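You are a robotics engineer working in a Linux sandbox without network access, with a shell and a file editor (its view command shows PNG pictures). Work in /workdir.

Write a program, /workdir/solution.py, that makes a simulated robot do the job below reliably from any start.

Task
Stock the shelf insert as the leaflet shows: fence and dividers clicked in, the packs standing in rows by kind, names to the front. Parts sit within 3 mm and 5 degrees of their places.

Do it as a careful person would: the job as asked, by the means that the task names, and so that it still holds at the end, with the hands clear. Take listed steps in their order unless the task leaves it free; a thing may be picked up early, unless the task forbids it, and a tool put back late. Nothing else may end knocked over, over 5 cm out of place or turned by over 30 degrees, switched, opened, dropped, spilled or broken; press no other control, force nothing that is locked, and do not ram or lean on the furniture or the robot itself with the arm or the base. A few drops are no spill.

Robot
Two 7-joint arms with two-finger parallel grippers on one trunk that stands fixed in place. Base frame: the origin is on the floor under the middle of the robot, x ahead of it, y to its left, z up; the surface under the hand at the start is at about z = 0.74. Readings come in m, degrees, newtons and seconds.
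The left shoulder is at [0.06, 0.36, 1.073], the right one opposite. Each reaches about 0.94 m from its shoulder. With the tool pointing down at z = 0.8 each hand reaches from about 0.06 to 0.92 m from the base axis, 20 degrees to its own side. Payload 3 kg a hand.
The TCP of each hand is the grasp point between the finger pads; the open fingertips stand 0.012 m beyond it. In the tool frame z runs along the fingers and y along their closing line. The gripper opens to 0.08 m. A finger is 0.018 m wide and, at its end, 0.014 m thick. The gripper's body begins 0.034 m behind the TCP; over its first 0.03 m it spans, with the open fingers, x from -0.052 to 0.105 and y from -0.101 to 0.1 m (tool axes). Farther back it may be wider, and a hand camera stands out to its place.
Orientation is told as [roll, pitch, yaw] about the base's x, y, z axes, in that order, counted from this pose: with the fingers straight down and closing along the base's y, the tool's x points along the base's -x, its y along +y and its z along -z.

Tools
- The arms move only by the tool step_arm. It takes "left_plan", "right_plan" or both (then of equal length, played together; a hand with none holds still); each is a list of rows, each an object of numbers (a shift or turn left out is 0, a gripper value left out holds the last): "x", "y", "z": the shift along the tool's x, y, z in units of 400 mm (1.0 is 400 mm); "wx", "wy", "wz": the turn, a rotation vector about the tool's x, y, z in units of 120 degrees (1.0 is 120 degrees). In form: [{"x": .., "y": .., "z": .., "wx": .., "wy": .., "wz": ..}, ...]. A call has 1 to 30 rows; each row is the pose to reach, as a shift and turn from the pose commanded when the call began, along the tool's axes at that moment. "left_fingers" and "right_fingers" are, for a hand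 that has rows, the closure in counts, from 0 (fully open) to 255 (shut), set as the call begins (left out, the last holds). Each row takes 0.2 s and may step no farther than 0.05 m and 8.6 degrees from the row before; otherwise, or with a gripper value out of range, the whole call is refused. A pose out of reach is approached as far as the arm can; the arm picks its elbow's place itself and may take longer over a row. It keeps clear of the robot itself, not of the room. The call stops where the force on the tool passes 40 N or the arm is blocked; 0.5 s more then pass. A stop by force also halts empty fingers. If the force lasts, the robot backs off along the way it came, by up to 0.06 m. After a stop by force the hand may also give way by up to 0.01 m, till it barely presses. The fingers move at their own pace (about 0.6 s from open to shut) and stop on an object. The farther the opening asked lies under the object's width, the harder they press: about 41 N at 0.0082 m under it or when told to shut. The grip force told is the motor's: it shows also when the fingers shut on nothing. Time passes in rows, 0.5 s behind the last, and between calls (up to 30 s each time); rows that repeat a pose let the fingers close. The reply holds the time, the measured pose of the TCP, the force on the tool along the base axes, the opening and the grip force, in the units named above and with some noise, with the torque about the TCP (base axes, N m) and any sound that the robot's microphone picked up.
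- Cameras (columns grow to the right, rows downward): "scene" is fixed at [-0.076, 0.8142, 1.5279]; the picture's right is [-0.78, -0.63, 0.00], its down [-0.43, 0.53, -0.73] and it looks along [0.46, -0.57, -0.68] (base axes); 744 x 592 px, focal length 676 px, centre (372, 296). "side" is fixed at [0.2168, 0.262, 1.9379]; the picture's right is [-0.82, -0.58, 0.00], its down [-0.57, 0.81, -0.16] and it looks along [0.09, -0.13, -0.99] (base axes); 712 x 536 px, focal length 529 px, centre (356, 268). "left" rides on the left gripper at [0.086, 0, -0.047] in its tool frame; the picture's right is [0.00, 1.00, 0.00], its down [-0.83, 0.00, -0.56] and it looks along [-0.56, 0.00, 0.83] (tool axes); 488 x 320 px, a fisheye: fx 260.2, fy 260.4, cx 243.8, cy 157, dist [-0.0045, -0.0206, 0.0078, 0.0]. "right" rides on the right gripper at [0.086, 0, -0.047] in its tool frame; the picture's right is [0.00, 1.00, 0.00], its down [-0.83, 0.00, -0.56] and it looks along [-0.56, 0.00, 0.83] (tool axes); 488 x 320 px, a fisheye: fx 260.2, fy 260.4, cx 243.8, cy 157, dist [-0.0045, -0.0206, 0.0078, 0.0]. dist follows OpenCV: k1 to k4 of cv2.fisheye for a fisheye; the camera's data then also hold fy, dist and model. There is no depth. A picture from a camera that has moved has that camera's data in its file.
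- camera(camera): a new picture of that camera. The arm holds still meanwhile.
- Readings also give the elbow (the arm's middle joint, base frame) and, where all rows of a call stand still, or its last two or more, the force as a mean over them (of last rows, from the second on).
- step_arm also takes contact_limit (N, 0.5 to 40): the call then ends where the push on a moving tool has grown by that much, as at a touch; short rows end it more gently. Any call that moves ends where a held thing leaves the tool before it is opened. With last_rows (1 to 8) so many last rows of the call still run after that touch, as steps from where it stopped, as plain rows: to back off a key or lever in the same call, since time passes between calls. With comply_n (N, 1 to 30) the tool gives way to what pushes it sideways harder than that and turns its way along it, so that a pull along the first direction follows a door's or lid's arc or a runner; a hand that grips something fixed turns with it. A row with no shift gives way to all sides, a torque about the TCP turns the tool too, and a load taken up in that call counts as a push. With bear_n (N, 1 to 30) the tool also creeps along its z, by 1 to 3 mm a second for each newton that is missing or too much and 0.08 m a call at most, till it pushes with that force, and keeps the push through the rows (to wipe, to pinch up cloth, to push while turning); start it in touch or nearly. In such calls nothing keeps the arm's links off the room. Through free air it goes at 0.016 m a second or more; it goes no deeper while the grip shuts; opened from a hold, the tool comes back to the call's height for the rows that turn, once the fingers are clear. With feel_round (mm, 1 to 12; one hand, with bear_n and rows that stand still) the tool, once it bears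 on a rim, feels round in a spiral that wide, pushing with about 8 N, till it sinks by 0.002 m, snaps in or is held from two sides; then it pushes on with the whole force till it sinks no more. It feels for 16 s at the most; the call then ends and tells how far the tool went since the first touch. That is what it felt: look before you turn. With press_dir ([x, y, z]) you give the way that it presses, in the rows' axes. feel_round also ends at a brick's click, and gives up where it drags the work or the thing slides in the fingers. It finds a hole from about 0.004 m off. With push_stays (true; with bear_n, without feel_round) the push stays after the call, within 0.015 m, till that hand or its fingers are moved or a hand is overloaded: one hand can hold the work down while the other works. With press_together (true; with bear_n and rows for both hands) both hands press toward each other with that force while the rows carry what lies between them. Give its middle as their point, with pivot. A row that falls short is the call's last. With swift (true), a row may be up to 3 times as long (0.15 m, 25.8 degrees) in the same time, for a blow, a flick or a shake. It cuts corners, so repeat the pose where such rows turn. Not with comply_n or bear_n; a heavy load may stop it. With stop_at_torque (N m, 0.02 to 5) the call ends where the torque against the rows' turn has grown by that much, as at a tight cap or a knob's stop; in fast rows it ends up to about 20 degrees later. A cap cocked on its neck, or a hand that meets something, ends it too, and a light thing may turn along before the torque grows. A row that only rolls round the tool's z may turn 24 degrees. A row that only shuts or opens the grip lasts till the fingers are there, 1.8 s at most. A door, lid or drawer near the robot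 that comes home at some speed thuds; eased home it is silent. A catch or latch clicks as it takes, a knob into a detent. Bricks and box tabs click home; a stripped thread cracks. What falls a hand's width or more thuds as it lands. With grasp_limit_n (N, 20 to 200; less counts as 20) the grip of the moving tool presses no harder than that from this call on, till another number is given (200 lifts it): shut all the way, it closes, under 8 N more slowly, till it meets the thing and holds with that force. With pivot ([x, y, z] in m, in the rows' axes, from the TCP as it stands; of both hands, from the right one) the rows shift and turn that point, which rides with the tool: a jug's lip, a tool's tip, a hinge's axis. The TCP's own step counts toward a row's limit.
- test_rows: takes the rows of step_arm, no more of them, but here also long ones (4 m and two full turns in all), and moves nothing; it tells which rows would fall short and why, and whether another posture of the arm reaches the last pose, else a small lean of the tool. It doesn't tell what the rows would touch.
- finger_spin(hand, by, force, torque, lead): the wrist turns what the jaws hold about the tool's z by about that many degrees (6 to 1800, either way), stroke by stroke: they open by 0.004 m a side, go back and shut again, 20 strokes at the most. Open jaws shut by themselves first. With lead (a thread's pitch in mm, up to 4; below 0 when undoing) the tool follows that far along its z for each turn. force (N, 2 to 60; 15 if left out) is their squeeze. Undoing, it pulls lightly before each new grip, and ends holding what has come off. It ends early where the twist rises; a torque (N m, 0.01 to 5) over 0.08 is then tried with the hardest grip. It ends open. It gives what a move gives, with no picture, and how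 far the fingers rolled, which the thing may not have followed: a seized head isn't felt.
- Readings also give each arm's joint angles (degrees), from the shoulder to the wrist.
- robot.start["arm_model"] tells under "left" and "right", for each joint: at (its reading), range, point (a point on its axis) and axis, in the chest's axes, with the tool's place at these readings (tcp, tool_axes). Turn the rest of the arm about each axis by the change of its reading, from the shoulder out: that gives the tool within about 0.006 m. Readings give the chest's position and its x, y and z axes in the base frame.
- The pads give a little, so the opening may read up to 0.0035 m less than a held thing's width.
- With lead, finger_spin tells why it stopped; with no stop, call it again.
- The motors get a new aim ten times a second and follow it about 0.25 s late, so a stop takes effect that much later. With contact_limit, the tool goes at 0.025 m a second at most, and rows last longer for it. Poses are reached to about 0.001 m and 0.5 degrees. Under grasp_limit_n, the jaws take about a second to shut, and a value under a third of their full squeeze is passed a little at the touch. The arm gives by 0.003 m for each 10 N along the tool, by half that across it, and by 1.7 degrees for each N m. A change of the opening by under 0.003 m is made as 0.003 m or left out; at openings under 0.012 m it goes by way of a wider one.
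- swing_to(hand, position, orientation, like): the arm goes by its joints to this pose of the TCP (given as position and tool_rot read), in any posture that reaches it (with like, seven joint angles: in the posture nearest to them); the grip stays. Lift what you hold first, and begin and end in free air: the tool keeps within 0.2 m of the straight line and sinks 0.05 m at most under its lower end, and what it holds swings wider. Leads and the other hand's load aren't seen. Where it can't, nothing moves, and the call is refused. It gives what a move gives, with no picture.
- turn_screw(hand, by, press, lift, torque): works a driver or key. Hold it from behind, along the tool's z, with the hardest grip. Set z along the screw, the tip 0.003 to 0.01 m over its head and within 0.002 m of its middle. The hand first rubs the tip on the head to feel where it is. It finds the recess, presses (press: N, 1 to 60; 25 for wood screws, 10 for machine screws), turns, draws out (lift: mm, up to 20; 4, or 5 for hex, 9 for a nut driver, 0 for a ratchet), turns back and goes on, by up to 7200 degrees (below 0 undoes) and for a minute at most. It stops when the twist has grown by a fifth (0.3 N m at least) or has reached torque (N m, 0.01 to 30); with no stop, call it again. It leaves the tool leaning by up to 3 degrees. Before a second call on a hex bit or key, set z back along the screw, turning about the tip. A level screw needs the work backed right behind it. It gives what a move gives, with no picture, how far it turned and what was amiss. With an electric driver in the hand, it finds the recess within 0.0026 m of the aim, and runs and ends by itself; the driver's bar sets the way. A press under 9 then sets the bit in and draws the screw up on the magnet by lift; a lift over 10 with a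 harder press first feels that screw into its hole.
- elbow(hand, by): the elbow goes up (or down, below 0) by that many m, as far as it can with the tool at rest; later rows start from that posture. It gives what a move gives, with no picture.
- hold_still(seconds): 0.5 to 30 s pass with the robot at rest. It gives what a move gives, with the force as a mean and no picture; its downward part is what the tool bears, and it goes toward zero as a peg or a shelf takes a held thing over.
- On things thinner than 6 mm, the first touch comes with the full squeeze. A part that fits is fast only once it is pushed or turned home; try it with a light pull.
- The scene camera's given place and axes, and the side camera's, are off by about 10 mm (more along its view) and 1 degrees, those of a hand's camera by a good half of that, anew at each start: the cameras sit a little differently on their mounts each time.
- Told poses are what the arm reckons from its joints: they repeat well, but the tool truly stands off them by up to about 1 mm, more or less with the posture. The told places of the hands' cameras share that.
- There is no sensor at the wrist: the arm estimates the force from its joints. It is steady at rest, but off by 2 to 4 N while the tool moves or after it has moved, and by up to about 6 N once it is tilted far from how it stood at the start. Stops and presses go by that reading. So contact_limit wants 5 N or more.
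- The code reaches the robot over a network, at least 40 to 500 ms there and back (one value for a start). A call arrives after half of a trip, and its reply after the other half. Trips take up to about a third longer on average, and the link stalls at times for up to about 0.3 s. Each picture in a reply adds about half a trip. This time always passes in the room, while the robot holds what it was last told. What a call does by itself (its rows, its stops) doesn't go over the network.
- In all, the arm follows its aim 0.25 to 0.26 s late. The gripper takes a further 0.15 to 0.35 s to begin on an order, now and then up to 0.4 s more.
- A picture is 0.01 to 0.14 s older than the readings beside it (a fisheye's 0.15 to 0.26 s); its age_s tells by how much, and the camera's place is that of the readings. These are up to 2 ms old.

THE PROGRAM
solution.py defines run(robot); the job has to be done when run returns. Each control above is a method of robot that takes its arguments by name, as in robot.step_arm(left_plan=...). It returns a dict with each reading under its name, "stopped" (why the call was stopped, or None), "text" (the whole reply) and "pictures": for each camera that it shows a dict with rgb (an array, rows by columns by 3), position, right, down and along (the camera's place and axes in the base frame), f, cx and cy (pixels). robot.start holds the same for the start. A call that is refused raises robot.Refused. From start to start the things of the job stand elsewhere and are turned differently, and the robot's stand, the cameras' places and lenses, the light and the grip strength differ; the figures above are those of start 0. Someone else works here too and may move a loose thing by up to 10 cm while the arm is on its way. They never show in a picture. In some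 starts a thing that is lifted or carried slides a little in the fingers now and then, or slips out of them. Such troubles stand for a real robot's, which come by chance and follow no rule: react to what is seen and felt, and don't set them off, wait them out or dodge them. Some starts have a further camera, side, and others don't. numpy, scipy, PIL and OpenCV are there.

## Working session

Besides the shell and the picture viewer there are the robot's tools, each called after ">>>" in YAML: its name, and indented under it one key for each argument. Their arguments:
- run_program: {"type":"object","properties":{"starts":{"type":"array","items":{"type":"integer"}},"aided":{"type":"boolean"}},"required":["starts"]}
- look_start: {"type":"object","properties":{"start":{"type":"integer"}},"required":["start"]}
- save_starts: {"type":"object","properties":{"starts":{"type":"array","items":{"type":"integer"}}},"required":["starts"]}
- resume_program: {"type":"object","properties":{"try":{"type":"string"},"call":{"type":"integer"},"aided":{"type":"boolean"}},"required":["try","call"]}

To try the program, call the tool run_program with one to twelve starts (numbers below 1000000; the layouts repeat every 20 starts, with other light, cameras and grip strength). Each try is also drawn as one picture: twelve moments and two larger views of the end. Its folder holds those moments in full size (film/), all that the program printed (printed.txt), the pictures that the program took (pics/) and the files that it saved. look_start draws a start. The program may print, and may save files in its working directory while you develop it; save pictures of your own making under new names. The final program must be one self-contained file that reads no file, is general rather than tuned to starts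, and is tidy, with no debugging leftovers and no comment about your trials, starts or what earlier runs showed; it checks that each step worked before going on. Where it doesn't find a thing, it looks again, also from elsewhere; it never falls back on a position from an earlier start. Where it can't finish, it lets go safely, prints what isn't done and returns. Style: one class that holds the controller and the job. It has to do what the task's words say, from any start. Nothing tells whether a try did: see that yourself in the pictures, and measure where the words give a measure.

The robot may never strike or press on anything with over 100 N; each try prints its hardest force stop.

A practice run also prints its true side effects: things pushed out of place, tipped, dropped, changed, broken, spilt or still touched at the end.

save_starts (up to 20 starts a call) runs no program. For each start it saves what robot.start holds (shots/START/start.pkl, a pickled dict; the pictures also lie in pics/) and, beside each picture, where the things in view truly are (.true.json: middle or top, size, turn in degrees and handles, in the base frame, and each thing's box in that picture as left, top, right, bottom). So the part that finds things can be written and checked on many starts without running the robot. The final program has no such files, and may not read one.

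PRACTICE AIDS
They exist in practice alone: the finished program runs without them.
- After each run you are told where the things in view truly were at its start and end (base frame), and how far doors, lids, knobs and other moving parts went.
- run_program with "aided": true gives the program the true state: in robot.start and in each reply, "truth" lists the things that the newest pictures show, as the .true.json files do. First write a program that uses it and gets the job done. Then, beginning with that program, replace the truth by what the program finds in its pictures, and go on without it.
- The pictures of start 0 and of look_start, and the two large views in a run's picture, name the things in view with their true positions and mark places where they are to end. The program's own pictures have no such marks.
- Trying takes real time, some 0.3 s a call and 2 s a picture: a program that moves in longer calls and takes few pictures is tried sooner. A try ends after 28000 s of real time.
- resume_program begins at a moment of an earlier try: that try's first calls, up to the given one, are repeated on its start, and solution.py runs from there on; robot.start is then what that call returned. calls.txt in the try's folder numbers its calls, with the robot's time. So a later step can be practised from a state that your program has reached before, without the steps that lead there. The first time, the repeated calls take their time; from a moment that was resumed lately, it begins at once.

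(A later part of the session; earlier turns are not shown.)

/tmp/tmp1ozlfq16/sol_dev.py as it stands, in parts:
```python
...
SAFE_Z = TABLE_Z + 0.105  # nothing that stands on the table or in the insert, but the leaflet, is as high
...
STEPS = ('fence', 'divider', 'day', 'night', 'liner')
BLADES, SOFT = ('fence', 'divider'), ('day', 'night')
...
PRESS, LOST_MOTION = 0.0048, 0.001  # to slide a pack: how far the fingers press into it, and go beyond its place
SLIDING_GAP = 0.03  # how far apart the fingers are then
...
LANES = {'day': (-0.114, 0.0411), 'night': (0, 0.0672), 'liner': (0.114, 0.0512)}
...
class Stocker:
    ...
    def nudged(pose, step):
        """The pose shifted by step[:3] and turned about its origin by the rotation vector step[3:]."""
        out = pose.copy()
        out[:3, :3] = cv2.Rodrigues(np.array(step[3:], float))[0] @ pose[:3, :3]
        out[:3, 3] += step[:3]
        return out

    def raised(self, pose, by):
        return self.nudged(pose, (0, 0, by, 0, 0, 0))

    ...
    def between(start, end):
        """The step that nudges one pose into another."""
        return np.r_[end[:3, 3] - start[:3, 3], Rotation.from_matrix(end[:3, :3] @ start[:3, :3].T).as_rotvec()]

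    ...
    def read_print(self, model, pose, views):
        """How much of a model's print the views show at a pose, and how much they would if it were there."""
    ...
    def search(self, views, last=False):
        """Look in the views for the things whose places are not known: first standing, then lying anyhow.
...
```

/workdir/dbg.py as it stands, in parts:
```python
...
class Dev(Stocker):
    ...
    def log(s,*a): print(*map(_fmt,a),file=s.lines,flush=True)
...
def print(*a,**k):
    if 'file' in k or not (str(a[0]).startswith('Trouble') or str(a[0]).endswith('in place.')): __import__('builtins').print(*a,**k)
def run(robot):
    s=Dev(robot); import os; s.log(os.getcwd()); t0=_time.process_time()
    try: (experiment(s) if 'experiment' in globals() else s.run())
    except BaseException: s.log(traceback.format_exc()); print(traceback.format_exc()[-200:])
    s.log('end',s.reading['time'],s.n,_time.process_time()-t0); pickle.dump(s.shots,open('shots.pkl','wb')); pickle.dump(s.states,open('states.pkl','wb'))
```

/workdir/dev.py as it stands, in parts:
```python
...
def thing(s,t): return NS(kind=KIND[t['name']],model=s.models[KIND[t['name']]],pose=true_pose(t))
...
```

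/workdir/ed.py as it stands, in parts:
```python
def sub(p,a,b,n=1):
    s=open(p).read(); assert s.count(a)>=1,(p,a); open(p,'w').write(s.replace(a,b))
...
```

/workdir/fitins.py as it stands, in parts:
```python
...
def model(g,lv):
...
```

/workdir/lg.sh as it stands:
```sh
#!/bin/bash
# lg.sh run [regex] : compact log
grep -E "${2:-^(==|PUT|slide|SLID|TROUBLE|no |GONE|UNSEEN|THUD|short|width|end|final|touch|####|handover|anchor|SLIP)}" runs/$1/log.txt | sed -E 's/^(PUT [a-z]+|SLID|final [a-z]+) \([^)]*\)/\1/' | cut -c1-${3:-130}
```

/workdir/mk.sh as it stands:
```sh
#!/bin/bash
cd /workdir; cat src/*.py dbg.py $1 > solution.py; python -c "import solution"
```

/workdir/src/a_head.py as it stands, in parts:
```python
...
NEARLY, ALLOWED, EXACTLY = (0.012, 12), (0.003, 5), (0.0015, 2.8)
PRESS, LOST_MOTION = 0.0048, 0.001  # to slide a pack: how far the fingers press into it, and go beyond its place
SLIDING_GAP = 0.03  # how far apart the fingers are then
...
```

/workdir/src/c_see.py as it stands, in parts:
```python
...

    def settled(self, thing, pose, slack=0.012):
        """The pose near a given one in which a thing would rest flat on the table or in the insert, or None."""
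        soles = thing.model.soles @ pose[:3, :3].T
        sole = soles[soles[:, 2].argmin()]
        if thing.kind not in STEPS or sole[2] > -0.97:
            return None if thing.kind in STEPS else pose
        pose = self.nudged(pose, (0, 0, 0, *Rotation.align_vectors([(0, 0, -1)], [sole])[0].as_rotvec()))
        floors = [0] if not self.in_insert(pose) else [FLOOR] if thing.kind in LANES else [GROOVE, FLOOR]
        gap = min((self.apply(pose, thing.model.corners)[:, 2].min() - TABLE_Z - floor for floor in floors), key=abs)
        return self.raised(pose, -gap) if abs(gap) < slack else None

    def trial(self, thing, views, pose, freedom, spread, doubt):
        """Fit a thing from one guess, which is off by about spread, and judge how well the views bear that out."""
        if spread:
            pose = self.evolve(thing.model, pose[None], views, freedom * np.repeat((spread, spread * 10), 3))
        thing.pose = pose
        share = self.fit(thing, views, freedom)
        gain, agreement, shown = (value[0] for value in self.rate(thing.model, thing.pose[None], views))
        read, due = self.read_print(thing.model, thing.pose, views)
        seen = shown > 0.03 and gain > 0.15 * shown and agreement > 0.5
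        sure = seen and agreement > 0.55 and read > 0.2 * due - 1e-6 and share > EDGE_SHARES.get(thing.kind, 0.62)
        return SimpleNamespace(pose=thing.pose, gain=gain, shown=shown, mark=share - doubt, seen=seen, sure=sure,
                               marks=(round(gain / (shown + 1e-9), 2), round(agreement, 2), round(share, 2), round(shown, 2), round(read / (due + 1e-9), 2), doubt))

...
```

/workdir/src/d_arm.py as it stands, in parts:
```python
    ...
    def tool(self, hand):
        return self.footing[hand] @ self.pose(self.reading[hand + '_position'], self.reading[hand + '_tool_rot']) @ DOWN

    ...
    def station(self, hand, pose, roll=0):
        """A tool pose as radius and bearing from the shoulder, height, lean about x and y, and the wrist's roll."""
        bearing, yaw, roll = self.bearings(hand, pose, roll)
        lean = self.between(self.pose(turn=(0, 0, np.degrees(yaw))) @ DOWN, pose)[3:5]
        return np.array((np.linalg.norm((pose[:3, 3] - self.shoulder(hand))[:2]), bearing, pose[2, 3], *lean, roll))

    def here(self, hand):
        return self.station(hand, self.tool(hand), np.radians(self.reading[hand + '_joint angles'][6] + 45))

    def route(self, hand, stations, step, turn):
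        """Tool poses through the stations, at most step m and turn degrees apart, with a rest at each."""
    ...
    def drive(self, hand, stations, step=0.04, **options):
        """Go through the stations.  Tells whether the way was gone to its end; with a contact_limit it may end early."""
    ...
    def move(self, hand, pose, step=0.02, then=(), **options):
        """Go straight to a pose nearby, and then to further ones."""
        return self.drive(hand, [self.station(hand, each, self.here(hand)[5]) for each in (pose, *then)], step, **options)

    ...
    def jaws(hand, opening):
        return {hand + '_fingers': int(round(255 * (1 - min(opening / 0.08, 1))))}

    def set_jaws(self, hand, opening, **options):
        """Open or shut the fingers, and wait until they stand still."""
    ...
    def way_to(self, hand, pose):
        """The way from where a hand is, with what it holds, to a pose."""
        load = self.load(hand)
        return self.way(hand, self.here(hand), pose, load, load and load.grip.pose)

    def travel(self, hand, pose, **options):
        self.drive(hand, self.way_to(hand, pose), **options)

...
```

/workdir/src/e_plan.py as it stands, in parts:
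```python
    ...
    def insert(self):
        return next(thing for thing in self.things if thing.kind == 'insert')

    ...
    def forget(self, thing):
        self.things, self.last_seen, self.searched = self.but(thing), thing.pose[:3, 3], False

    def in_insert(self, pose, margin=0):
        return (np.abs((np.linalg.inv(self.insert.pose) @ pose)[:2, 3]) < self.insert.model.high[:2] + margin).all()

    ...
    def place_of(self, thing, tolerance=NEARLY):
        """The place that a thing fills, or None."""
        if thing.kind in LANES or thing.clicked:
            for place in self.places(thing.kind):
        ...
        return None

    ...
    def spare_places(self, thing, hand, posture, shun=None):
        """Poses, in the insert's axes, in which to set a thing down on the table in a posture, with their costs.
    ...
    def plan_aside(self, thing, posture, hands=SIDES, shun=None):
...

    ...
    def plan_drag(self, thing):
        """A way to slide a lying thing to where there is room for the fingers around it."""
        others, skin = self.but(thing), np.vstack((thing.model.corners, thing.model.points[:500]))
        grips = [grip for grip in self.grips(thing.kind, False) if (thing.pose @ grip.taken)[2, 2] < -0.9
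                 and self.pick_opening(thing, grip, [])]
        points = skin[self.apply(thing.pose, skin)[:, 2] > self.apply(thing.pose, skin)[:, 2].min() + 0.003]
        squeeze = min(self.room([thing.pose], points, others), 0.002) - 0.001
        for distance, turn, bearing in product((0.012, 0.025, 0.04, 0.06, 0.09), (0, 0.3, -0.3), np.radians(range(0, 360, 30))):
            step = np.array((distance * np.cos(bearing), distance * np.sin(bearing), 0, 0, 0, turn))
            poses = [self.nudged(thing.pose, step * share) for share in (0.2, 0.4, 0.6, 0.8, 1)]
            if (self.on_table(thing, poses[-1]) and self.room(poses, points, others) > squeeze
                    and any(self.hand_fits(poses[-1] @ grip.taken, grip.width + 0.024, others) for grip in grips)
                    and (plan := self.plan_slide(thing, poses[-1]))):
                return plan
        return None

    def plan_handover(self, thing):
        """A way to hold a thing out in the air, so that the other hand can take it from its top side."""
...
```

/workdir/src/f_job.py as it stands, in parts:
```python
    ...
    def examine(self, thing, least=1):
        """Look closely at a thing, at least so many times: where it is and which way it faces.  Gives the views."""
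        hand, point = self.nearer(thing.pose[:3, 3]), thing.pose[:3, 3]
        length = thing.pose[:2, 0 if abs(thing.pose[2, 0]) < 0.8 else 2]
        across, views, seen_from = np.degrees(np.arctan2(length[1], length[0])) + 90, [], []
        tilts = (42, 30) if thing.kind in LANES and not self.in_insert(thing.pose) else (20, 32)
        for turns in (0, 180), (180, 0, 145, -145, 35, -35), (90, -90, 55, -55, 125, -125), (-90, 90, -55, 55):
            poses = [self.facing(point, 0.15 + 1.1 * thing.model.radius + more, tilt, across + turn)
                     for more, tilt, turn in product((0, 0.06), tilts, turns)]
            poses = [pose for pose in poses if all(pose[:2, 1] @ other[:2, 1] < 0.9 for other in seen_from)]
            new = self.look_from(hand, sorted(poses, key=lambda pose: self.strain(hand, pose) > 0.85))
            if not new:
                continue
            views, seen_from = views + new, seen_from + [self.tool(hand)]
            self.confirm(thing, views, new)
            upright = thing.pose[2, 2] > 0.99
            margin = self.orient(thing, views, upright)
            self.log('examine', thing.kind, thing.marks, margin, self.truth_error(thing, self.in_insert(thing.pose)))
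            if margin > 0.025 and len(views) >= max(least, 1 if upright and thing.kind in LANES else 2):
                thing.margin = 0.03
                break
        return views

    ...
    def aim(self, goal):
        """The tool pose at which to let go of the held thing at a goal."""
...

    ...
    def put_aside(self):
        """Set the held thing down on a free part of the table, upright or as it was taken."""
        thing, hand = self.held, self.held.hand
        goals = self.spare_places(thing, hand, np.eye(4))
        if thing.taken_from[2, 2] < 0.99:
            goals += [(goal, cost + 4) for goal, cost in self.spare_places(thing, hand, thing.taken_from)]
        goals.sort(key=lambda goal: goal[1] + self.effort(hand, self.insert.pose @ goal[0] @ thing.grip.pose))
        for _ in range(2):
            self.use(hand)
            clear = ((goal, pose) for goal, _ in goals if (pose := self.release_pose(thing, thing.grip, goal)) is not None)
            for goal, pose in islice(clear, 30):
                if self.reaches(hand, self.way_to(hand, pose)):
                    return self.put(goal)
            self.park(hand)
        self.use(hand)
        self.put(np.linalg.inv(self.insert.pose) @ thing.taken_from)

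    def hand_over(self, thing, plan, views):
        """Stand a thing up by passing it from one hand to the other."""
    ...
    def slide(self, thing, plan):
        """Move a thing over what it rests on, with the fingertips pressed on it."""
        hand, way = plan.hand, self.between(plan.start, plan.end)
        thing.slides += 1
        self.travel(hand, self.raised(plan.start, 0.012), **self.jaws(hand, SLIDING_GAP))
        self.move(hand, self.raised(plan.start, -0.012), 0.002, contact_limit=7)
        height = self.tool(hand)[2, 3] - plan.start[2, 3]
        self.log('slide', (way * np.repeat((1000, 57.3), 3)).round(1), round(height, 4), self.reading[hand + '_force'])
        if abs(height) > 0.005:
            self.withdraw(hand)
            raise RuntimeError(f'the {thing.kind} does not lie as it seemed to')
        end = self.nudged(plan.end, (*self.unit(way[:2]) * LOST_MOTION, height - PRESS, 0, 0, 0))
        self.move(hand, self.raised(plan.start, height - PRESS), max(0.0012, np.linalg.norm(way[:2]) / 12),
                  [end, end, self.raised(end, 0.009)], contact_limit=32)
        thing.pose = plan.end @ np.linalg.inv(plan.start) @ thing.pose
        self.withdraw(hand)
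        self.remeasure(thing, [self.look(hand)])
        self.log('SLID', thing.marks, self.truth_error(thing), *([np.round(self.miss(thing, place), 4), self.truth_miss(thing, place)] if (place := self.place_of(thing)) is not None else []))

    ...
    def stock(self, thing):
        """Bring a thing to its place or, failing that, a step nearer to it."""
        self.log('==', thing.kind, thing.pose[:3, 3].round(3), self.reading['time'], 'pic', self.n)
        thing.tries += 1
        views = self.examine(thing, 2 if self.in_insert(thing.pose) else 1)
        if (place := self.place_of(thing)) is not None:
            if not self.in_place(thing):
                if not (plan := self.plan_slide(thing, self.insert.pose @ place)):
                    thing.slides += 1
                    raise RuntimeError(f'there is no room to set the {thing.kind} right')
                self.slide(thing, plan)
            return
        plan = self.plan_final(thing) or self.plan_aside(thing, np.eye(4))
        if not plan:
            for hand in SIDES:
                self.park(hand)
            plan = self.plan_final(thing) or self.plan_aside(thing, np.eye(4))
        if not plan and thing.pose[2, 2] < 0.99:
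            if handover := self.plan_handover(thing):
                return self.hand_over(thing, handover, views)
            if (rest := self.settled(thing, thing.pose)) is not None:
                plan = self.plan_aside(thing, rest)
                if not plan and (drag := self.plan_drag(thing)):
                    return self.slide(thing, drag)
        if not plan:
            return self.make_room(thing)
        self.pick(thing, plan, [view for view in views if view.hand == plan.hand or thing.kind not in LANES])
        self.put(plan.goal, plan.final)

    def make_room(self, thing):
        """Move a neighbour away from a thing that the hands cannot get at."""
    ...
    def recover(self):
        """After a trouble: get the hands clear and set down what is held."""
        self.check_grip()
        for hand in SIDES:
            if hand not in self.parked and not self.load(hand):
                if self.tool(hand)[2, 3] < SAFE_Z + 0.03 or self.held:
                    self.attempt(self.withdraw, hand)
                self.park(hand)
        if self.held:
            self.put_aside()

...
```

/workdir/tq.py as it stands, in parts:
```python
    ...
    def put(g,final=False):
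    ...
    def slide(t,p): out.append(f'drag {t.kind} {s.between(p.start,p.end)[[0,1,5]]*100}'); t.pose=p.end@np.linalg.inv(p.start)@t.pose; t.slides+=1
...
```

```bash
cd /workdir; ./lg.sh 022_start132 '^(==|PUT|slide|SLID|TROUBLE|GONE|UNSEEN|THUD|width|end|final|handover|anchor|SLIP|FORCE)' 150 | tail -62
```

```text
== night [0.452 -0.535 0.78] 1278 pic 159
THUD 1299
SLIP night [0.453 -0.533 0.896] from [0.451 -0.535 0.78]
TROUBLE the night slipped out of the fingers 1299 pic 161
== night [0.452 -0.535 0.78] 1314 pic 164
PUT night [0.0017 0.734] err[0.9 -3.7 0.5 -0.8] TRUE[-1.5 2 -0.5 -90 0]
== night [0.516 -0.051 0.794] 1349 pic 167
slide [1.1 -2.1 0 0 0 -0.1] 0.0004 (-0.8 -1.9 2.1)
SLID err[-0.8 0.8 0.5 -0.4] [0.0008 0.4013] TRUE[-0.5 -1 -0.5 -90 0]
== liner [0.38 -0.428 0.774] 1380 pic 170
PUT liner [0.0011 0.0889] err[-0.1 0 0 0.1] TRUE[-0.5 1 0 -90 0]
== liner [0.482 0.248 0.774] 1413 pic 173
PUT liner [0.0032 1.16] err[0.5 0.4 0 -0.2] TRUE[-2.7 2 0 -91 0]
== liner [0.421 -0.161 0.788] 1463 pic 176
slide [2.3 -2.3 0 0 0 0.7] 0 (0.1 -0.9 3.8)
SLID err[-0.8 1.3 0 0] [0.0009 0.0318] TRUE[0.3 -1 0 -90 0]
== liner [0.592 -0.575 0.774] 1494 pic 179
PUT liner [0.0019 0.1108] err[0 -0.5 0 -0.1] TRUE[-1.9 1 0 -90 0]
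== liner [0.473 -0.163 0.788] 1526 pic 182
slide [1.8 -0.3 0 0 0 -1.1] -0.0002 (0.9 -1.9 2)
SLID err[-1.6 0.7 0 -0.4] [0.0008 1.356] TRUE[1.1 -0 0 -91 0]
== liner [0.488 0.372 0.774] 1558 pic 185
PUT liner [0.0051 0.7385] err[1.2 -0.2 0 -0.8] TRUE[3.9 -0 0 -90 0]
== liner [0.531 -0.164 0.788] 1598 pic 188
slide [-4.5 0.4 0 0 0 0.1] 0.0002 (-0.6 -1.9 1.3)
SLID err[-1.4 1.4 0 0.1] [0.0008 0.1125] TRUE[-0.1 -0 0 -90 0]
anchor 14 1 0.93 [0.2 -0.34 -0.01] err[-1.1 0.3 0 -0]
final liner [0.5 -0.2] err[0.9 0.5 0 -0.1] True
final liner [-0.3 0.6] err[0.6 0.7 0 0.3] False
final liner [0.1 -0.6] err[-0 0.2 0 0.3] True
final liner [0.3 -0] err[0 0 0 -0.5] True
final day [1.1 0.7] err[0.3 0.9 0.5 -1.2] True
final day [-1.1 0.9] err[0.3 1.3 0.5 -1.5] True
final day [0.9 0.7] err[0.3 0.9 0.5 -0.5] True
final day [1 1] err[0.1 0.5 0.5 -0.3] True
final day [1 0.7] err[0.2 0.6 0.5 -0.7] True
final night [-0.5 0.1] err[0.4 -0.2 0.5 -0.7] True
final night [-0.4 0.3] err[-0.4 0.3 0.5 -0.4] False
final night [0.1 -0.3] err[0.6 -0.1 0.5 -0] True
== night [0.448 -0.05 0.794] 1763 pic 214
== liner [0.372 -0.162 0.788] 1789 pic 216
slide [0.4 -1.6 0 0 0 -0.4] 0 (-2 -1.2 3.1)
FORCE 1818 (advance stock slide move drive)
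SLID err[-0.8 1.4 0 0.3] [0.0021 0.2986] TRUE[-0.5 1 0 -90 0]
== liner [0.372 -0.162 0.788] 1820 pic 219
slide [0.2 -1.9 0 0 0 -0.4] -0.0003 (-5.5 -2.3 11.1)
SLID err[-0.5 0.7 0 0.2] [0.0026 0.2829] TRUE[0.5 2 0 -90 0]
== liner [0.374 -0.161 0.788] 1846 pic 222
FORCE 1868 (advance stock slide move drive)
slide [-0.7 -2.1 0 0 0 -0.2] 0 (-1.3 -1.2 2.6)
FORCE 1869 (advance stock slide move drive)
SLID err[-0.5 0.6 0 0.2] [0.0025 0.2869] TRUE[0.5 2 0 -90 0]
== liner [0.374 -0.161 0.788] 1871 pic 225
slide [-0.8 -2.2 0 0 0 -0] 0.0002 (-0.4 -2.8 -0.1)
FORCE 1894 (advance stock slide move drive)
SLID err[0 0.7 0 -0] [0.0029 0.0041] TRUE[0.5 2 0 -90 0]
== liner [0.374 -0.161 0.788] 1896 pic 228
slide [-1.4 -2.1 0 0 0 0] 0 (-0.4 -1.4 2.8)
FORCE 1920 (advance stock slide move drive)
SLID err[-0.5 1.1 0 -0.1] [0.0028 0.0351] TRUE[1.5 1 0 -90 0]
== liner [0.374 -0.162 0.788] 1922 pic 231
end 1942 233 136.8
```

```bash
cd /workdir; cat ev.py; grep -nE '^[0-9]+ ' runs/022_start132/calls.txt | head -3; ls runs/022_start132; grep -E ' 18(1[0-9]|6[0-9]|9[0-5])\.[0-9]' runs/022_start132/calls.txt | cut -c1-260 | head -40
```

```text
import sys,pickle,numpy as np
S=pickle.load(open(sys.argv[1]+'/shots.pkl','rb')); T={}
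N={'small day pack':(.114,.0411,5,.793),'small night pack':(0,.0672,3,.793),'slim liner carton':(-.114,.0512,4,.788)}
for x in S[::-1]:
    f=[t for t in x['truth'] if t['name']=='front fence']
    if f and sum(t['name'] in N for t in x['truth'])==12:
        c=np.array(f[0]['centre'][:2])+(.0913,0); out=[]
        for t in x['truth']:
            if t['name'] in N:
                y,p,n,z=N[t['name']]; out.append((min(np.linalg.norm(np.array(t['centre'])-(*(c+(.0153+(k-(n-1)/2)*p,y)),z)) for k in range(n))*1000,abs(t['yaw']+90)))
        out=np.array(out); print('worst',np.sort(out[:,0])[::-1][:3].round(1),out[:,1].max(),'@',int(x['time'])); break
1:1 0.3 s test_rows
2:2 3.1 s step_arm
3:3 6.5 s step_arm
calls.txt
film
film.png
log.txt
pics
printed.txt
shots.pkl
solution.py
states.pkl
968 1811.8 s step_arm
969 1814.0 s step_arm
970 1816.6 s step_arm
971 1818.4 s step_arm
996 1863.1 s step_arm
997 1865.5 s step_arm
998 1868.1 s step_arm
999 1869.4 s step_arm
1011 1890.1 s step_arm
1012 1892.6 s step_arm
1013 1894.5 s step_arm
```

```bash
cd /workdir; grep -l 'tilt1[0-9][0-9]' runs/02[012]_*/log.txt; for d in runs/022_*; do echo $d $(grep '^final' $d/log.txt | tail -12 | grep -c tilt); done
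```

```text
runs/022_start137/log.txt
runs/022_start121 0
runs/022_start123 0
runs/022_start126 0
runs/022_start127 0
runs/022_start129 0
runs/022_start132 0
runs/022_start134 0
runs/022_start135 0
runs/022_start136 0
runs/022_start137 1
runs/022_start138 0
runs/022_start139 0
```

```bash
cd /workdir; sed -n 990,1003p runs/022_start132/calls.txt; cat runs/022_start132/printed.txt | head; grep -n -B3 -A12 'FORCE 1868' runs/022_start132/log.txt | cut -c1-200
```

```text
990 1848.7 s camera
991 1849.4 s test_rows
992 1854.5 s step_arm
993 1856.8 s step_arm
994 1857.1 s camera
995 1857.9 s test_rows
996 1863.1 s step_arm
997 1865.5 s step_arm
998 1868.1 s step_arm
999 1869.4 s step_arm
1000 1871.0 s step_arm
1001 1871.3 s camera
1002 1871.8 s test_rows
1003 1873.2 s step_arm
322-== liner [0.374 -0.161 0.788] 1846 pic 222
323-examine liner (0.62 0.91 0.8 0.34 0.81 0) 0.03 err[0.2 0.3 0 0.2]
324-examine liner (0.71 0.88 0.86 0.62 0.77 0.03) 0.03 err[0.1 0.2 0 0.2]
325:FORCE 1868 (advance stock slide move drive)
326-slide [-0.7 -2.1 0 0 0 -0.2] 0 (-1.3 -1.2 2.6)
327-FORCE 1869 (advance stock slide move drive)
328-SLID (0.65 0.92 0.85 0.46 0.92 0) err[-0.5 0.6 0 0.2] [0.0025 0.2869] TRUE[0.5 2 0 -90 0]
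329-call 1001
330-== liner [0.374 -0.161 0.788] 1871 pic 225
331-examine liner (0.62 0.91 0.81 0.34 0.79 0) 0.03 err[0.3 0.4 0 -0.1]
332-examine liner (0.72 0.88 0.69 0.63 0.8 0) 0.03 err[0.2 0.2 0 -0]
333-slide [-0.8 -2.2 0 0 0 -0] 0.0002 (-0.4 -2.8 -0.1)
334-FORCE 1894 (advance stock slide move drive)
335-SLID (0.64 0.93 0.84 0.46 0.95 0) err[0 0.7 0 -0] [0.0029 0.0041] TRUE[0.5 2 0 -90 0]
336-call 1015
337-== liner [0.374 -0.161 0.788] 1896 pic 228
```

View /workdir/runs/022_start132/film.png

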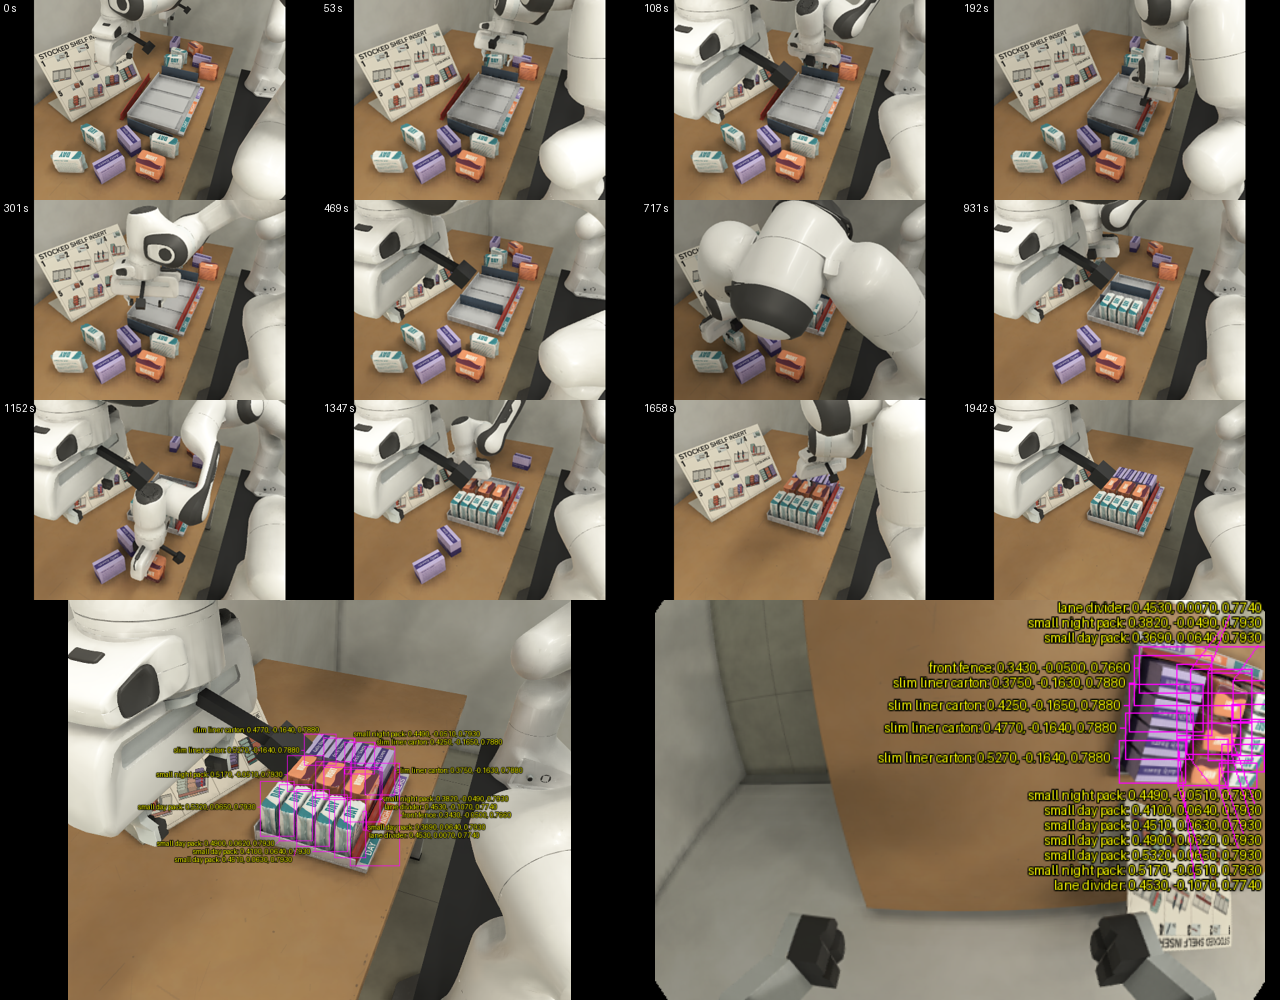

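```bash
cd /workdir; cat > sl.py <<'E'
import re,glob,sys,numpy as np
D={}
for f in sum((glob.glob(f'runs/{p}_*/log.txt') for p in sys.argv[1:]),[]):
    prev=None;kind=None
    for l in open(f):
        if l.startswith('=='): kind=l.split()[1]
        if l.startswith('final'): prev=None
        m=re.search(r'TRUE\[([^\]]*)\]',l)
        if l.startswith('slide'): ask=np.array(re.search(r'\[([^\]]*)\]',l).group(1).split(),float)
        if m:
            t=np.array(m.group(1).split(),float)
            if l.startswith('SLID') and prev is not None and np.linalg.norm(prev[:2]+ask[:2])<3: D.setdefault(kind,[]).append(np.r_[ask[:2],t[:2]-prev[:2],t[:2]])
            prev=t
for k,v in D.items():
    v=np.array(v); u=v[:,:2]/np.linalg.norm(v[:,:2],axis=1)[:,None]; e=v[:,2:4]-v[:,:2]
    al=(e*u).sum(1); X=abs(u[:,0])>.7
    print(k,len(v),'over along %.2f±%.2f'%(al.mean(),al.std()),'x-slides %d %.2f y-slides %.2f'%(X.sum(),al[X].mean(),al[~X].mean()),'e',e.mean(0).round(2),e.std(0).round(2),'end',v[:,4:].mean(0).round(2),v[:,4:].std(0).round(2))
E
python sl.py 020 022 018 019 021
cat > fe.py <<'E'
import re,glob,sys,numpy as np
D={}
for f in sum((glob.glob(f'runs/{p}_*/log.txt') for p in sys.argv[1:]),[]):
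    for l in open(f):
        m=re.search(r'err\[([^\]]*)\]( |$)',l)
        if m and l.split()[0] in('final','PUT','SLID','examine'):
            w=l.split(); 
            if w[0]!='SLID': kind=w[1]
            e=np.array(m.group(1).split(),float)
            if w[0]=='examine' and last not in ('PUT','SLID','final'): continue
            if abs(e[:2]).max()<4 and abs(e[3])<10: D.setdefault((w[0],kind),[]).append(e)
        if l.split()[0] in('final','PUT','SLID','took','hover'): last=l.split()[0]
        if l.startswith('calibrated'): last=''
for k in sorted(D): v=np.array(D[k]); print(k,len(v),v.mean(0).round(2),v.std(0).round(2))
E
python fe.py 020 022
```

```text
day 57 over along 0.90±1.04 x-slides 42 0.84 y-slides 1.05 e [ 0.45 -0.19] [1.09 1.08] end [ 0.44 -0.6 ] [1.12 1.09]
night 43 over along 0.98±0.70 x-slides 39 0.99 y-slides 0.91 e [-0.6  -0.02] [1.   0.79] end [-0.59 -0.02] [1.2  0.94]
liner 43 over along 0.31±1.25 x-slides 31 0.63 y-slides -0.50 e [-0.1  -0.09] [1.11 0.97] end [-0.03 -0.2 ] [1.1  1.03]
('PUT', 'day') 94 [ 0.06  0.36  0.5  -0.23] [0.74 0.84 0.   1.71]
('PUT', 'divider') 37 [0.48 0.   0.   0.02] [0.51 0.02 0.   0.07]
('PUT', 'fence') 18 [-0.17 -0.03  0.   -0.01] [0.47 0.07 0.   0.04]
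('PUT', 'liner') 128 [-0.3  -0.02  0.    0.2 ] [0.76 0.51 0.   0.53]
('PUT', 'night') 52 [-0.13 -0.16  0.5   0.29] [0.61 1.04 0.   0.62]
('SLID', 'day') 55 [-0.75  0.41  0.5  -0.19] [0.95 0.74 0.   0.53]
('SLID', 'liner') 47 [-0.39  0.47  0.    0.12] [0.8  0.83 0.   0.36]
('SLID', 'night') 49 [-0.57  0.22  0.5  -0.17] [0.79 0.52 0.   0.33]
('examine', 'day') 252 [-0.3   0.21  0.5  -0.52] [0.79 0.84 0.   0.7 ]
('examine', 'divider') 85 [-0.47  0.31  0.    0.11] [1.03 0.91 0.   0.42]
('examine', 'liner') 263 [ 0.03 -0.1   0.    0.07] [0.71 0.78 0.   0.37]
('examine', 'night') 189 [-0.19 -0.04  0.5  -0.21] [0.74 0.69 0.   0.44]
('final', 'day') 90 [-0.    0.6   0.5  -0.77] [0.51 0.38 0.   0.36]
('final', 'liner') 72 [0.17 0.22 0.   0.05] [0.65 0.42 0.   0.39]
('final', 'night') 53 [-0.18  0.16  0.5  -0.12] [0.52 0.38 0.   0.34]
```

```bash
cd /workdir; cat >> sl.py <<'E'
    n=np.linalg.norm(v[:,:2],axis=1)
    for a,b in (0,2.2),(2.2,3),(3,5),(5,20):
        s=(n>=a)&(n<b); print('  ',a,b,np.sort(al[s]).round(1))
E
python sl.py 020 022 018 019 021; grep -h '^PUT' runs/02[02]_*/log.txt | grep -E 'day|night|liner' | sed -E 's/^PUT ([a-z]+).*TRUE\[([^]]*)\].*/\1 \2/' | awk '$5==0 && $2<20 && $2>-20 && $4<2 && $4>-2{n[$1]++; x[$1]+=$2; xx[$1]+=$2*$2; y[$1]+=$3; yy[$1]+=$3*$3} END{for(k in n) print k,n[k],x[k]/n[k],sqrt(xx[k]/n[k]),y[k]/n[k],sqrt(yy[k]/n[k])}' 
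```

```text
day 57 over along 0.90±1.04 x-slides 42 0.84 y-slides 1.05 e [ 0.45 -0.19] [1.09 1.08] end [ 0.44 -0.6 ] [1.12 1.09]
   0 2.2 [-2.3 -0.8 -0.4 -0.2  0.1  0.5  0.5  0.5  0.6  1.   1.   1.1  1.1  1.3
  1.3  1.3  1.3  1.6  1.7  1.9  2.1  2.2]
   2.2 3 [-0.9 -0.6 -0.5 -0.2 -0.2 -0.1  0.6  0.7  0.8  0.8  0.9  1.3  1.3  1.4
  1.7  1.7  1.7  1.7  1.8  2.2  2.5  4.3]
   3 5 [-0.2 -0.2  0.   0.1  0.4  0.4  0.9  1.4  1.4  1.6  1.6  1.7  1.8]
   5 20 []
night 43 over along 0.98±0.70 x-slides 39 0.99 y-slides 0.91 e [-0.6  -0.02] [1.   0.79] end [-0.59 -0.02] [1.2  0.94]
   0 2.2 [-0.3  0.3  0.8  1.5  1.8  2.3]
   2.2 3 [0.4 0.6 0.7 0.8 0.8 0.8]
   3 5 [2.2]
   5 20 [-0.7  0.   0.1  0.3  0.4  0.4  0.5  0.6  0.6  0.7  0.7  0.7  0.8  0.8
  0.8  0.9  0.9  0.9  1.2  1.3  1.3  1.3  1.3  1.5  1.6  1.6  1.8  2.
  2.4  2.5]
liner 43 over along 0.31±1.25 x-slides 31 0.63 y-slides -0.50 e [-0.1  -0.09] [1.11 0.97] end [-0.03 -0.2 ] [1.1  1.03]
   0 2.2 [-2.8 -1.7 -1.1 -0.6 -0.3  0.2  0.4  0.5  0.5  1.1  1.2  1.3  1.4  1.5
  1.7  1.8  1.8]
   2.2 3 [-2.3 -2.2 -2.2 -0.5 -0.3 -0.   0.9  1.   1.2  1.6  2.5]
   3 5 [-0.5 -0.5 -0.3  0.2  0.2  0.3  1.   1.1  1.8  2. ]
   5 20 [-0.6 -0.   0.5  0.6  1.1]
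```

```bash
cd /workdir; for k in day night liner; do grep -h "^examine $k" runs/01[89]_*/log.txt runs/02[012]_*/log.txt | grep -v tilt | sed -E 's/^examine [a-z]+ \(([^)]*)\).*/\1/' | awk '{print $5}' | sort -g | awk -v k=$k '{a[NR]=$1} END{print k,NR,a[1],a[2],a[3],a[5],a[10],a[int(NR/20)],a[int(NR/2)]}'; done; cat xd.py; cat ed.py
```

```text
day 292 0.57 0.58 0.58 0.6 0.68 0.7 0.93
night 218 0.49 0.5 0.52 0.56 0.61 0.61 0.8
liner 293 0.21 0.23 0.23 0.26 0.28 0.36 0.68
def topple(s,t,roll):
    views=s.examine(t); plan=s.plan_aside(t,np.eye(4)); s.pick(t,plan,views); hand=plan.hand
    pose=s.aim(plan.goal); s.drive(hand,s.way(hand,s.here(hand),s.raised(pose,.12),t,t.grip.pose),.03)
    tilted=max((pose@s.pose(turn=(r,0,0)) for r in(roll,-roll)),key=lambda p:-s.effort(hand,p)); tilted[2,3]=.74+.085
    s.move(hand,s.raised(tilted,.08)); s.move(hand,tilted); s.held=None; s.set_jaws(hand,.08); s.forget(t); s.withdraw(hand); s.move(hand,s.raised(s.tool(hand),.08))
def experiment(s):
    n=int(__import__('os').getcwd().split('start')[1])
    if n<2000: return s.run()
    s.get_bearings(); order=['day','divider','night','liner','fence']; order=order[n%5:]+order[:n%5]
    for kind in order[:4]:
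        s.log('#### topple',kind)
        t=max([t for t in s.loose() if t.kind==kind and t.pose[2,2]>.99],key=lambda t:min(np.linalg.norm((o.pose-t.pose)[:2,3]) for o in s.but(t))-abs(t.pose[0,3]-.5))
        out=s.attempt(topple,s,t,55); s.setbacks=0
        s.next_thing=lambda:next((t for t in s.loose() if t.pose[2,2]<.99),None)
        for k in range(9):
            if not isinstance(out,Exception) and s.searched and not s.next_thing(): break
            out=s.attempt(s.recover if isinstance(out,Exception) else s.advance)
        else:
            s.log('#### FAILED',kind); print('failed',kind); s.attempt(s.let_go)
            for t in s.loose():
                if t.pose[2,2]<.99: t.clicked=True
def sub(p,a,b,n=1):
    s=open(p).read(); assert s.count(a)>=1,(p,a); open(p,'w').write(s.replace(a,b))
def cut(p,a,b,new):
    s=open(p).read(); i=s.index(a); j=s.index(b,i) if b else len(s); open(p,'w').write(s[:i]+new+s[j:])
A,B,C,D,E,F=['src/%s.py'%n for n in('a_head','b_geom','c_see','d_arm','e_plan','f_job')]
```

```bash
cd /workdir; cp -r src src_022; cat > e1.py <<'E'
from ed import *
sub(F,"tilts = (42, 30) if thing.kind in LANES and not self.in_insert(thing.pose) else (20, 32)","tilts = (42, 30) if thing.kind in LANES and self.place_of(thing) is None else (20, 32)")
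sub(F,"            upright = thing.pose[2, 2] > 0.99\n","            read, due = self.read_print(thing.model, thing.pose, views)\n            upright = thing.pose[2, 2] > 0.99 and read >= 0.15 * due\n")
sub(A,"PRESS, LOST_MOTION = 0.0048, 0.001  # to slide a pack: how far the fingers press into it, and go beyond its place","PRESS = {True: 0.0048, False: 0.0028}  # how far the fingers press on a soft or a rigid thing to slide it\nLOST_MOTION = 0.0003  # how far they then go beyond its place")
sub(F,"""self.travel(hand, self.raised(plan.start, 0.012), **self.jaws(hand, SLIDING_GAP))
        self.move(hand, self.raised(plan.start, -0.012), 0.002, contact_limit=7)""","""self.travel(hand, self.raised(plan.start, 0.008), **self.jaws(hand, SLIDING_GAP))
        self.move(hand, self.raised(plan.start, -0.008), 0.002 if soft else 0.0012, contact_limit=7)""")
sub(F,"hand, way = plan.hand, self.between(plan.start, plan.end)","hand, way, soft = plan.hand, self.between(plan.start, plan.end), thing.kind in SOFT")
sub(F,"height - PRESS","height - PRESS[soft]")
sub(F,"if self.tool(hand)[2, 3] < SAFE_Z + 0.03 or self.held:","if self.tool(hand)[2, 3] < SAFE_Z + 0.12 or self.held:")
sub(F,"""        if not plan and thing.pose[2, 2] < 0.99:
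            if handover := self.plan_handover(thing):
                return self.hand_over(thing, handover, views)
            if (rest := self.settled(thing, thing.pose)) is not None:
                plan = self.plan_aside(thing, rest)
                if not plan and (drag := self.plan_drag(thing)):
                    return self.slide(thing, drag)
        if not plan:
            return self.make_room(thing)
""","""        rest = self.settled(thing, thing.pose)
        if not plan and thing.pose[2, 2] < 0.99:
            if handover := self.plan_handover(thing):
                return self.hand_over(thing, handover, views)
            plan = self.plan_aside(thing, self.nearest_rest(thing))
        if not plan:
            drag = rest is not None and (thing.pose[2, 2] < 0.99 or self.in_insert(rest)) and self.plan_drag(thing)
            return self.slide(thing, drag) if drag else self.make_room(thing)
""")
sub(C,'''    def settled(self, thing, pose, slack=0.012):
        """The pose near a given one in which a thing would rest flat on the table or in the insert, or None."""
        soles = thing.model.soles @ pose[:3, :3].T
        sole = soles[soles[:, 2].argmin()]
        if thing.kind not in STEPS or sole[2] > -0.97:
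            return None if thing.kind in STEPS else pose
        pose = self.nudged(pose, (0, 0, 0, *Rotation.align_vectors([(0, 0, -1)], [sole])[0].as_rotvec()))
''','''    def levelled(self, thing, pose):
        """A pose turned so that the side of the thing that looks down most is level."""
        soles = thing.model.soles @ pose[:3, :3].T
        return self.nudged(pose, (0, 0, 0, *Rotation.align_vectors([(0, 0, -1)], [soles[soles[:, 2].argmin()]])[0].as_rotvec()))

    def settled(self, thing, pose, slack=0.012):
        """The pose near a given one in which a thing would rest flat on the table or in the insert, or None."""
        if thing.kind not in STEPS:
            return pose
        if (thing.model.soles @ pose[2, :3]).min() > -0.97:
            return None
        pose = self.levelled(thing, pose)
''')
sub(F,"self.nearest_rest(thing)","self.levelled(thing, thing.pose)")
sub(F,"self.spare_places(thing, hand, thing.taken_from)]","self.spare_places(thing, hand, self.levelled(thing, thing.taken_from))]")
sub(E,"(0.012, 0.025, 0.04, 0.06, 0.09), (0, 0.3, -0.3)","(0.007, 0.014, 0.025, 0.04, 0.06, 0.09), (0, 0.3, -0.3)")
sub(E,'A way to slide a lying thing to where','A way to slide a thing to where')
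E
PYTHONPATH=. python e1.py; grep -n "grip.width + 0.024" src/e_plan.py
cat > xi.py <<'E'
def experiment(s):
    import os
    n=int(os.getcwd().split('start')[1]); rng=np.random.default_rng(n); put=s.put
    todo=set(rng.choice(np.arange(2,13),3,replace=False).tolist()); count=[0]
    def put2(goal,final=False):
        t=s.held
        if final and t.kind in LANES:
            index=1+sum(o.kind in LANES and o is not t and s.place_of(o) is not None for o in s.things)
            if index in todo:
                todo.discard(index); hand=t.hand; st=s.way_to(hand,s.aim(goal))[:-1]
                poses=s.route(hand,[s.here(hand),*st],.01,3); inv=np.linalg.inv(t.grip.pose)
                over=[p for p in poses if s.in_insert(p@inv,0.0) and p[2,3]>SAFE_Z]
                if over:
                    p=over[rng.integers(len(over))]
                    s.drive(hand,st[:-1]+[s.station(hand,p,st[-1][5])],.03)
                    s.held=None; s.set_jaws(hand,.08); s.forget(t)
                    s.log('#### drop',index,t.kind,(np.linalg.inv(s.insert.pose)@t.pose)[:3,3].round(3),round(np.degrees(np.arctan2(t.pose[1,0],t.pose[0,0]))),s.reading['time'])
                    raise RuntimeError('dropped')
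        return put(goal,final)
    s.put=put2; s.run()
E
sed -i 's/>2900/>3200/' dbg.py; ./mk.sh xi.py; cat tq.py | head -40
```

```text
320:                    and any(self.hand_fits(poses[-1] @ grip.taken, grip.width + 0.024, others) for grip in grips)
from tp import *
np.set_printoptions(precision=2,suppress=True)
def mock(s,L,out):
    s.examine=lambda t,*a:[]; s.park=lambda h:None; s.n=0; s.reading=dict(R.start,time=0); s.inspected=True
    def pick(t,p,v): s.cur=t; s.pl=p
    def put(g,final=False):
        t=s.cur
        if not final: out.append(f'aside {t.kind} {t.pose[:2,3]}>{(s.insert.pose@g)[:2,3]} up={g[2,2]:.0f}')
        t.pose=s.insert.pose@g; t.clicked=final and t.kind in M.BLADES
    def slide(t,p): out.append(f'drag {t.kind} {s.between(p.start,p.end)[[0,1,5]]*100}'); t.pose=p.end@np.linalg.inv(p.start)@t.pose; t.slides+=1
    def ho(t,p,v):
        out.append('handover '+t.kind+' '+str(L[-1][1:6])); h=s.other(p.hand)
        t.pose=s.insert.pose@s.spare_places(t,h,np.eye(4))[0][0]
    s.pick,s.put,s.slide,s.hand_over=pick,put,slide,ho
def play(s,L,n=30):
    out=[]; mock(s,L,out); t0=time.time()
    for k in range(n):
        try:
            if not (t:=s.next_thing()): break
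            s.stock(t); s.setbacks=0
        except RuntimeError as e:
            out.append(str(e)); s.setbacks+=1
            if s.setbacks>2: break
    return out+[round(time.time()-t0)]
if __name__=='__main__':
  for n in map(int,sys.argv[1:]):
    L=[]; s=world(n,L)
    print(n,*play(s,L),sep='\n  ')
```

```bash
cd /workdir; cat > e2.py <<'E'
from ed import *
sub(E,"""for distance, turn, bearing in product((0.007, 0.014, 0.025, 0.04, 0.06, 0.09), (0, 0.3, -0.3), np.radians(range(0, 360, 30))):""","""for spare, distance, turn, bearing in product((0.024, 0.011), (0.008, 0.015, 0.025, 0.04, 0.06, 0.09), (0, 0.3, -0.3),
                                                      np.radians(range(0, 360, 30))):""")
sub(E,"grip.width + 0.024, others","grip.width + spare, others")
E
PYTHONPATH=. python e2.py; ./mk.sh xi.py; OMP_NUM_THREADS=1 timeout 500 python tq.py 0 3 2>&1 | tail
```

```text
0
  aside day [0.38 0.35]>[ 0.71 -0.39] up=1
  handover divider ('left', np.float64(5.53), 0, 0.006, 0.0053)
  23
3
  3
```

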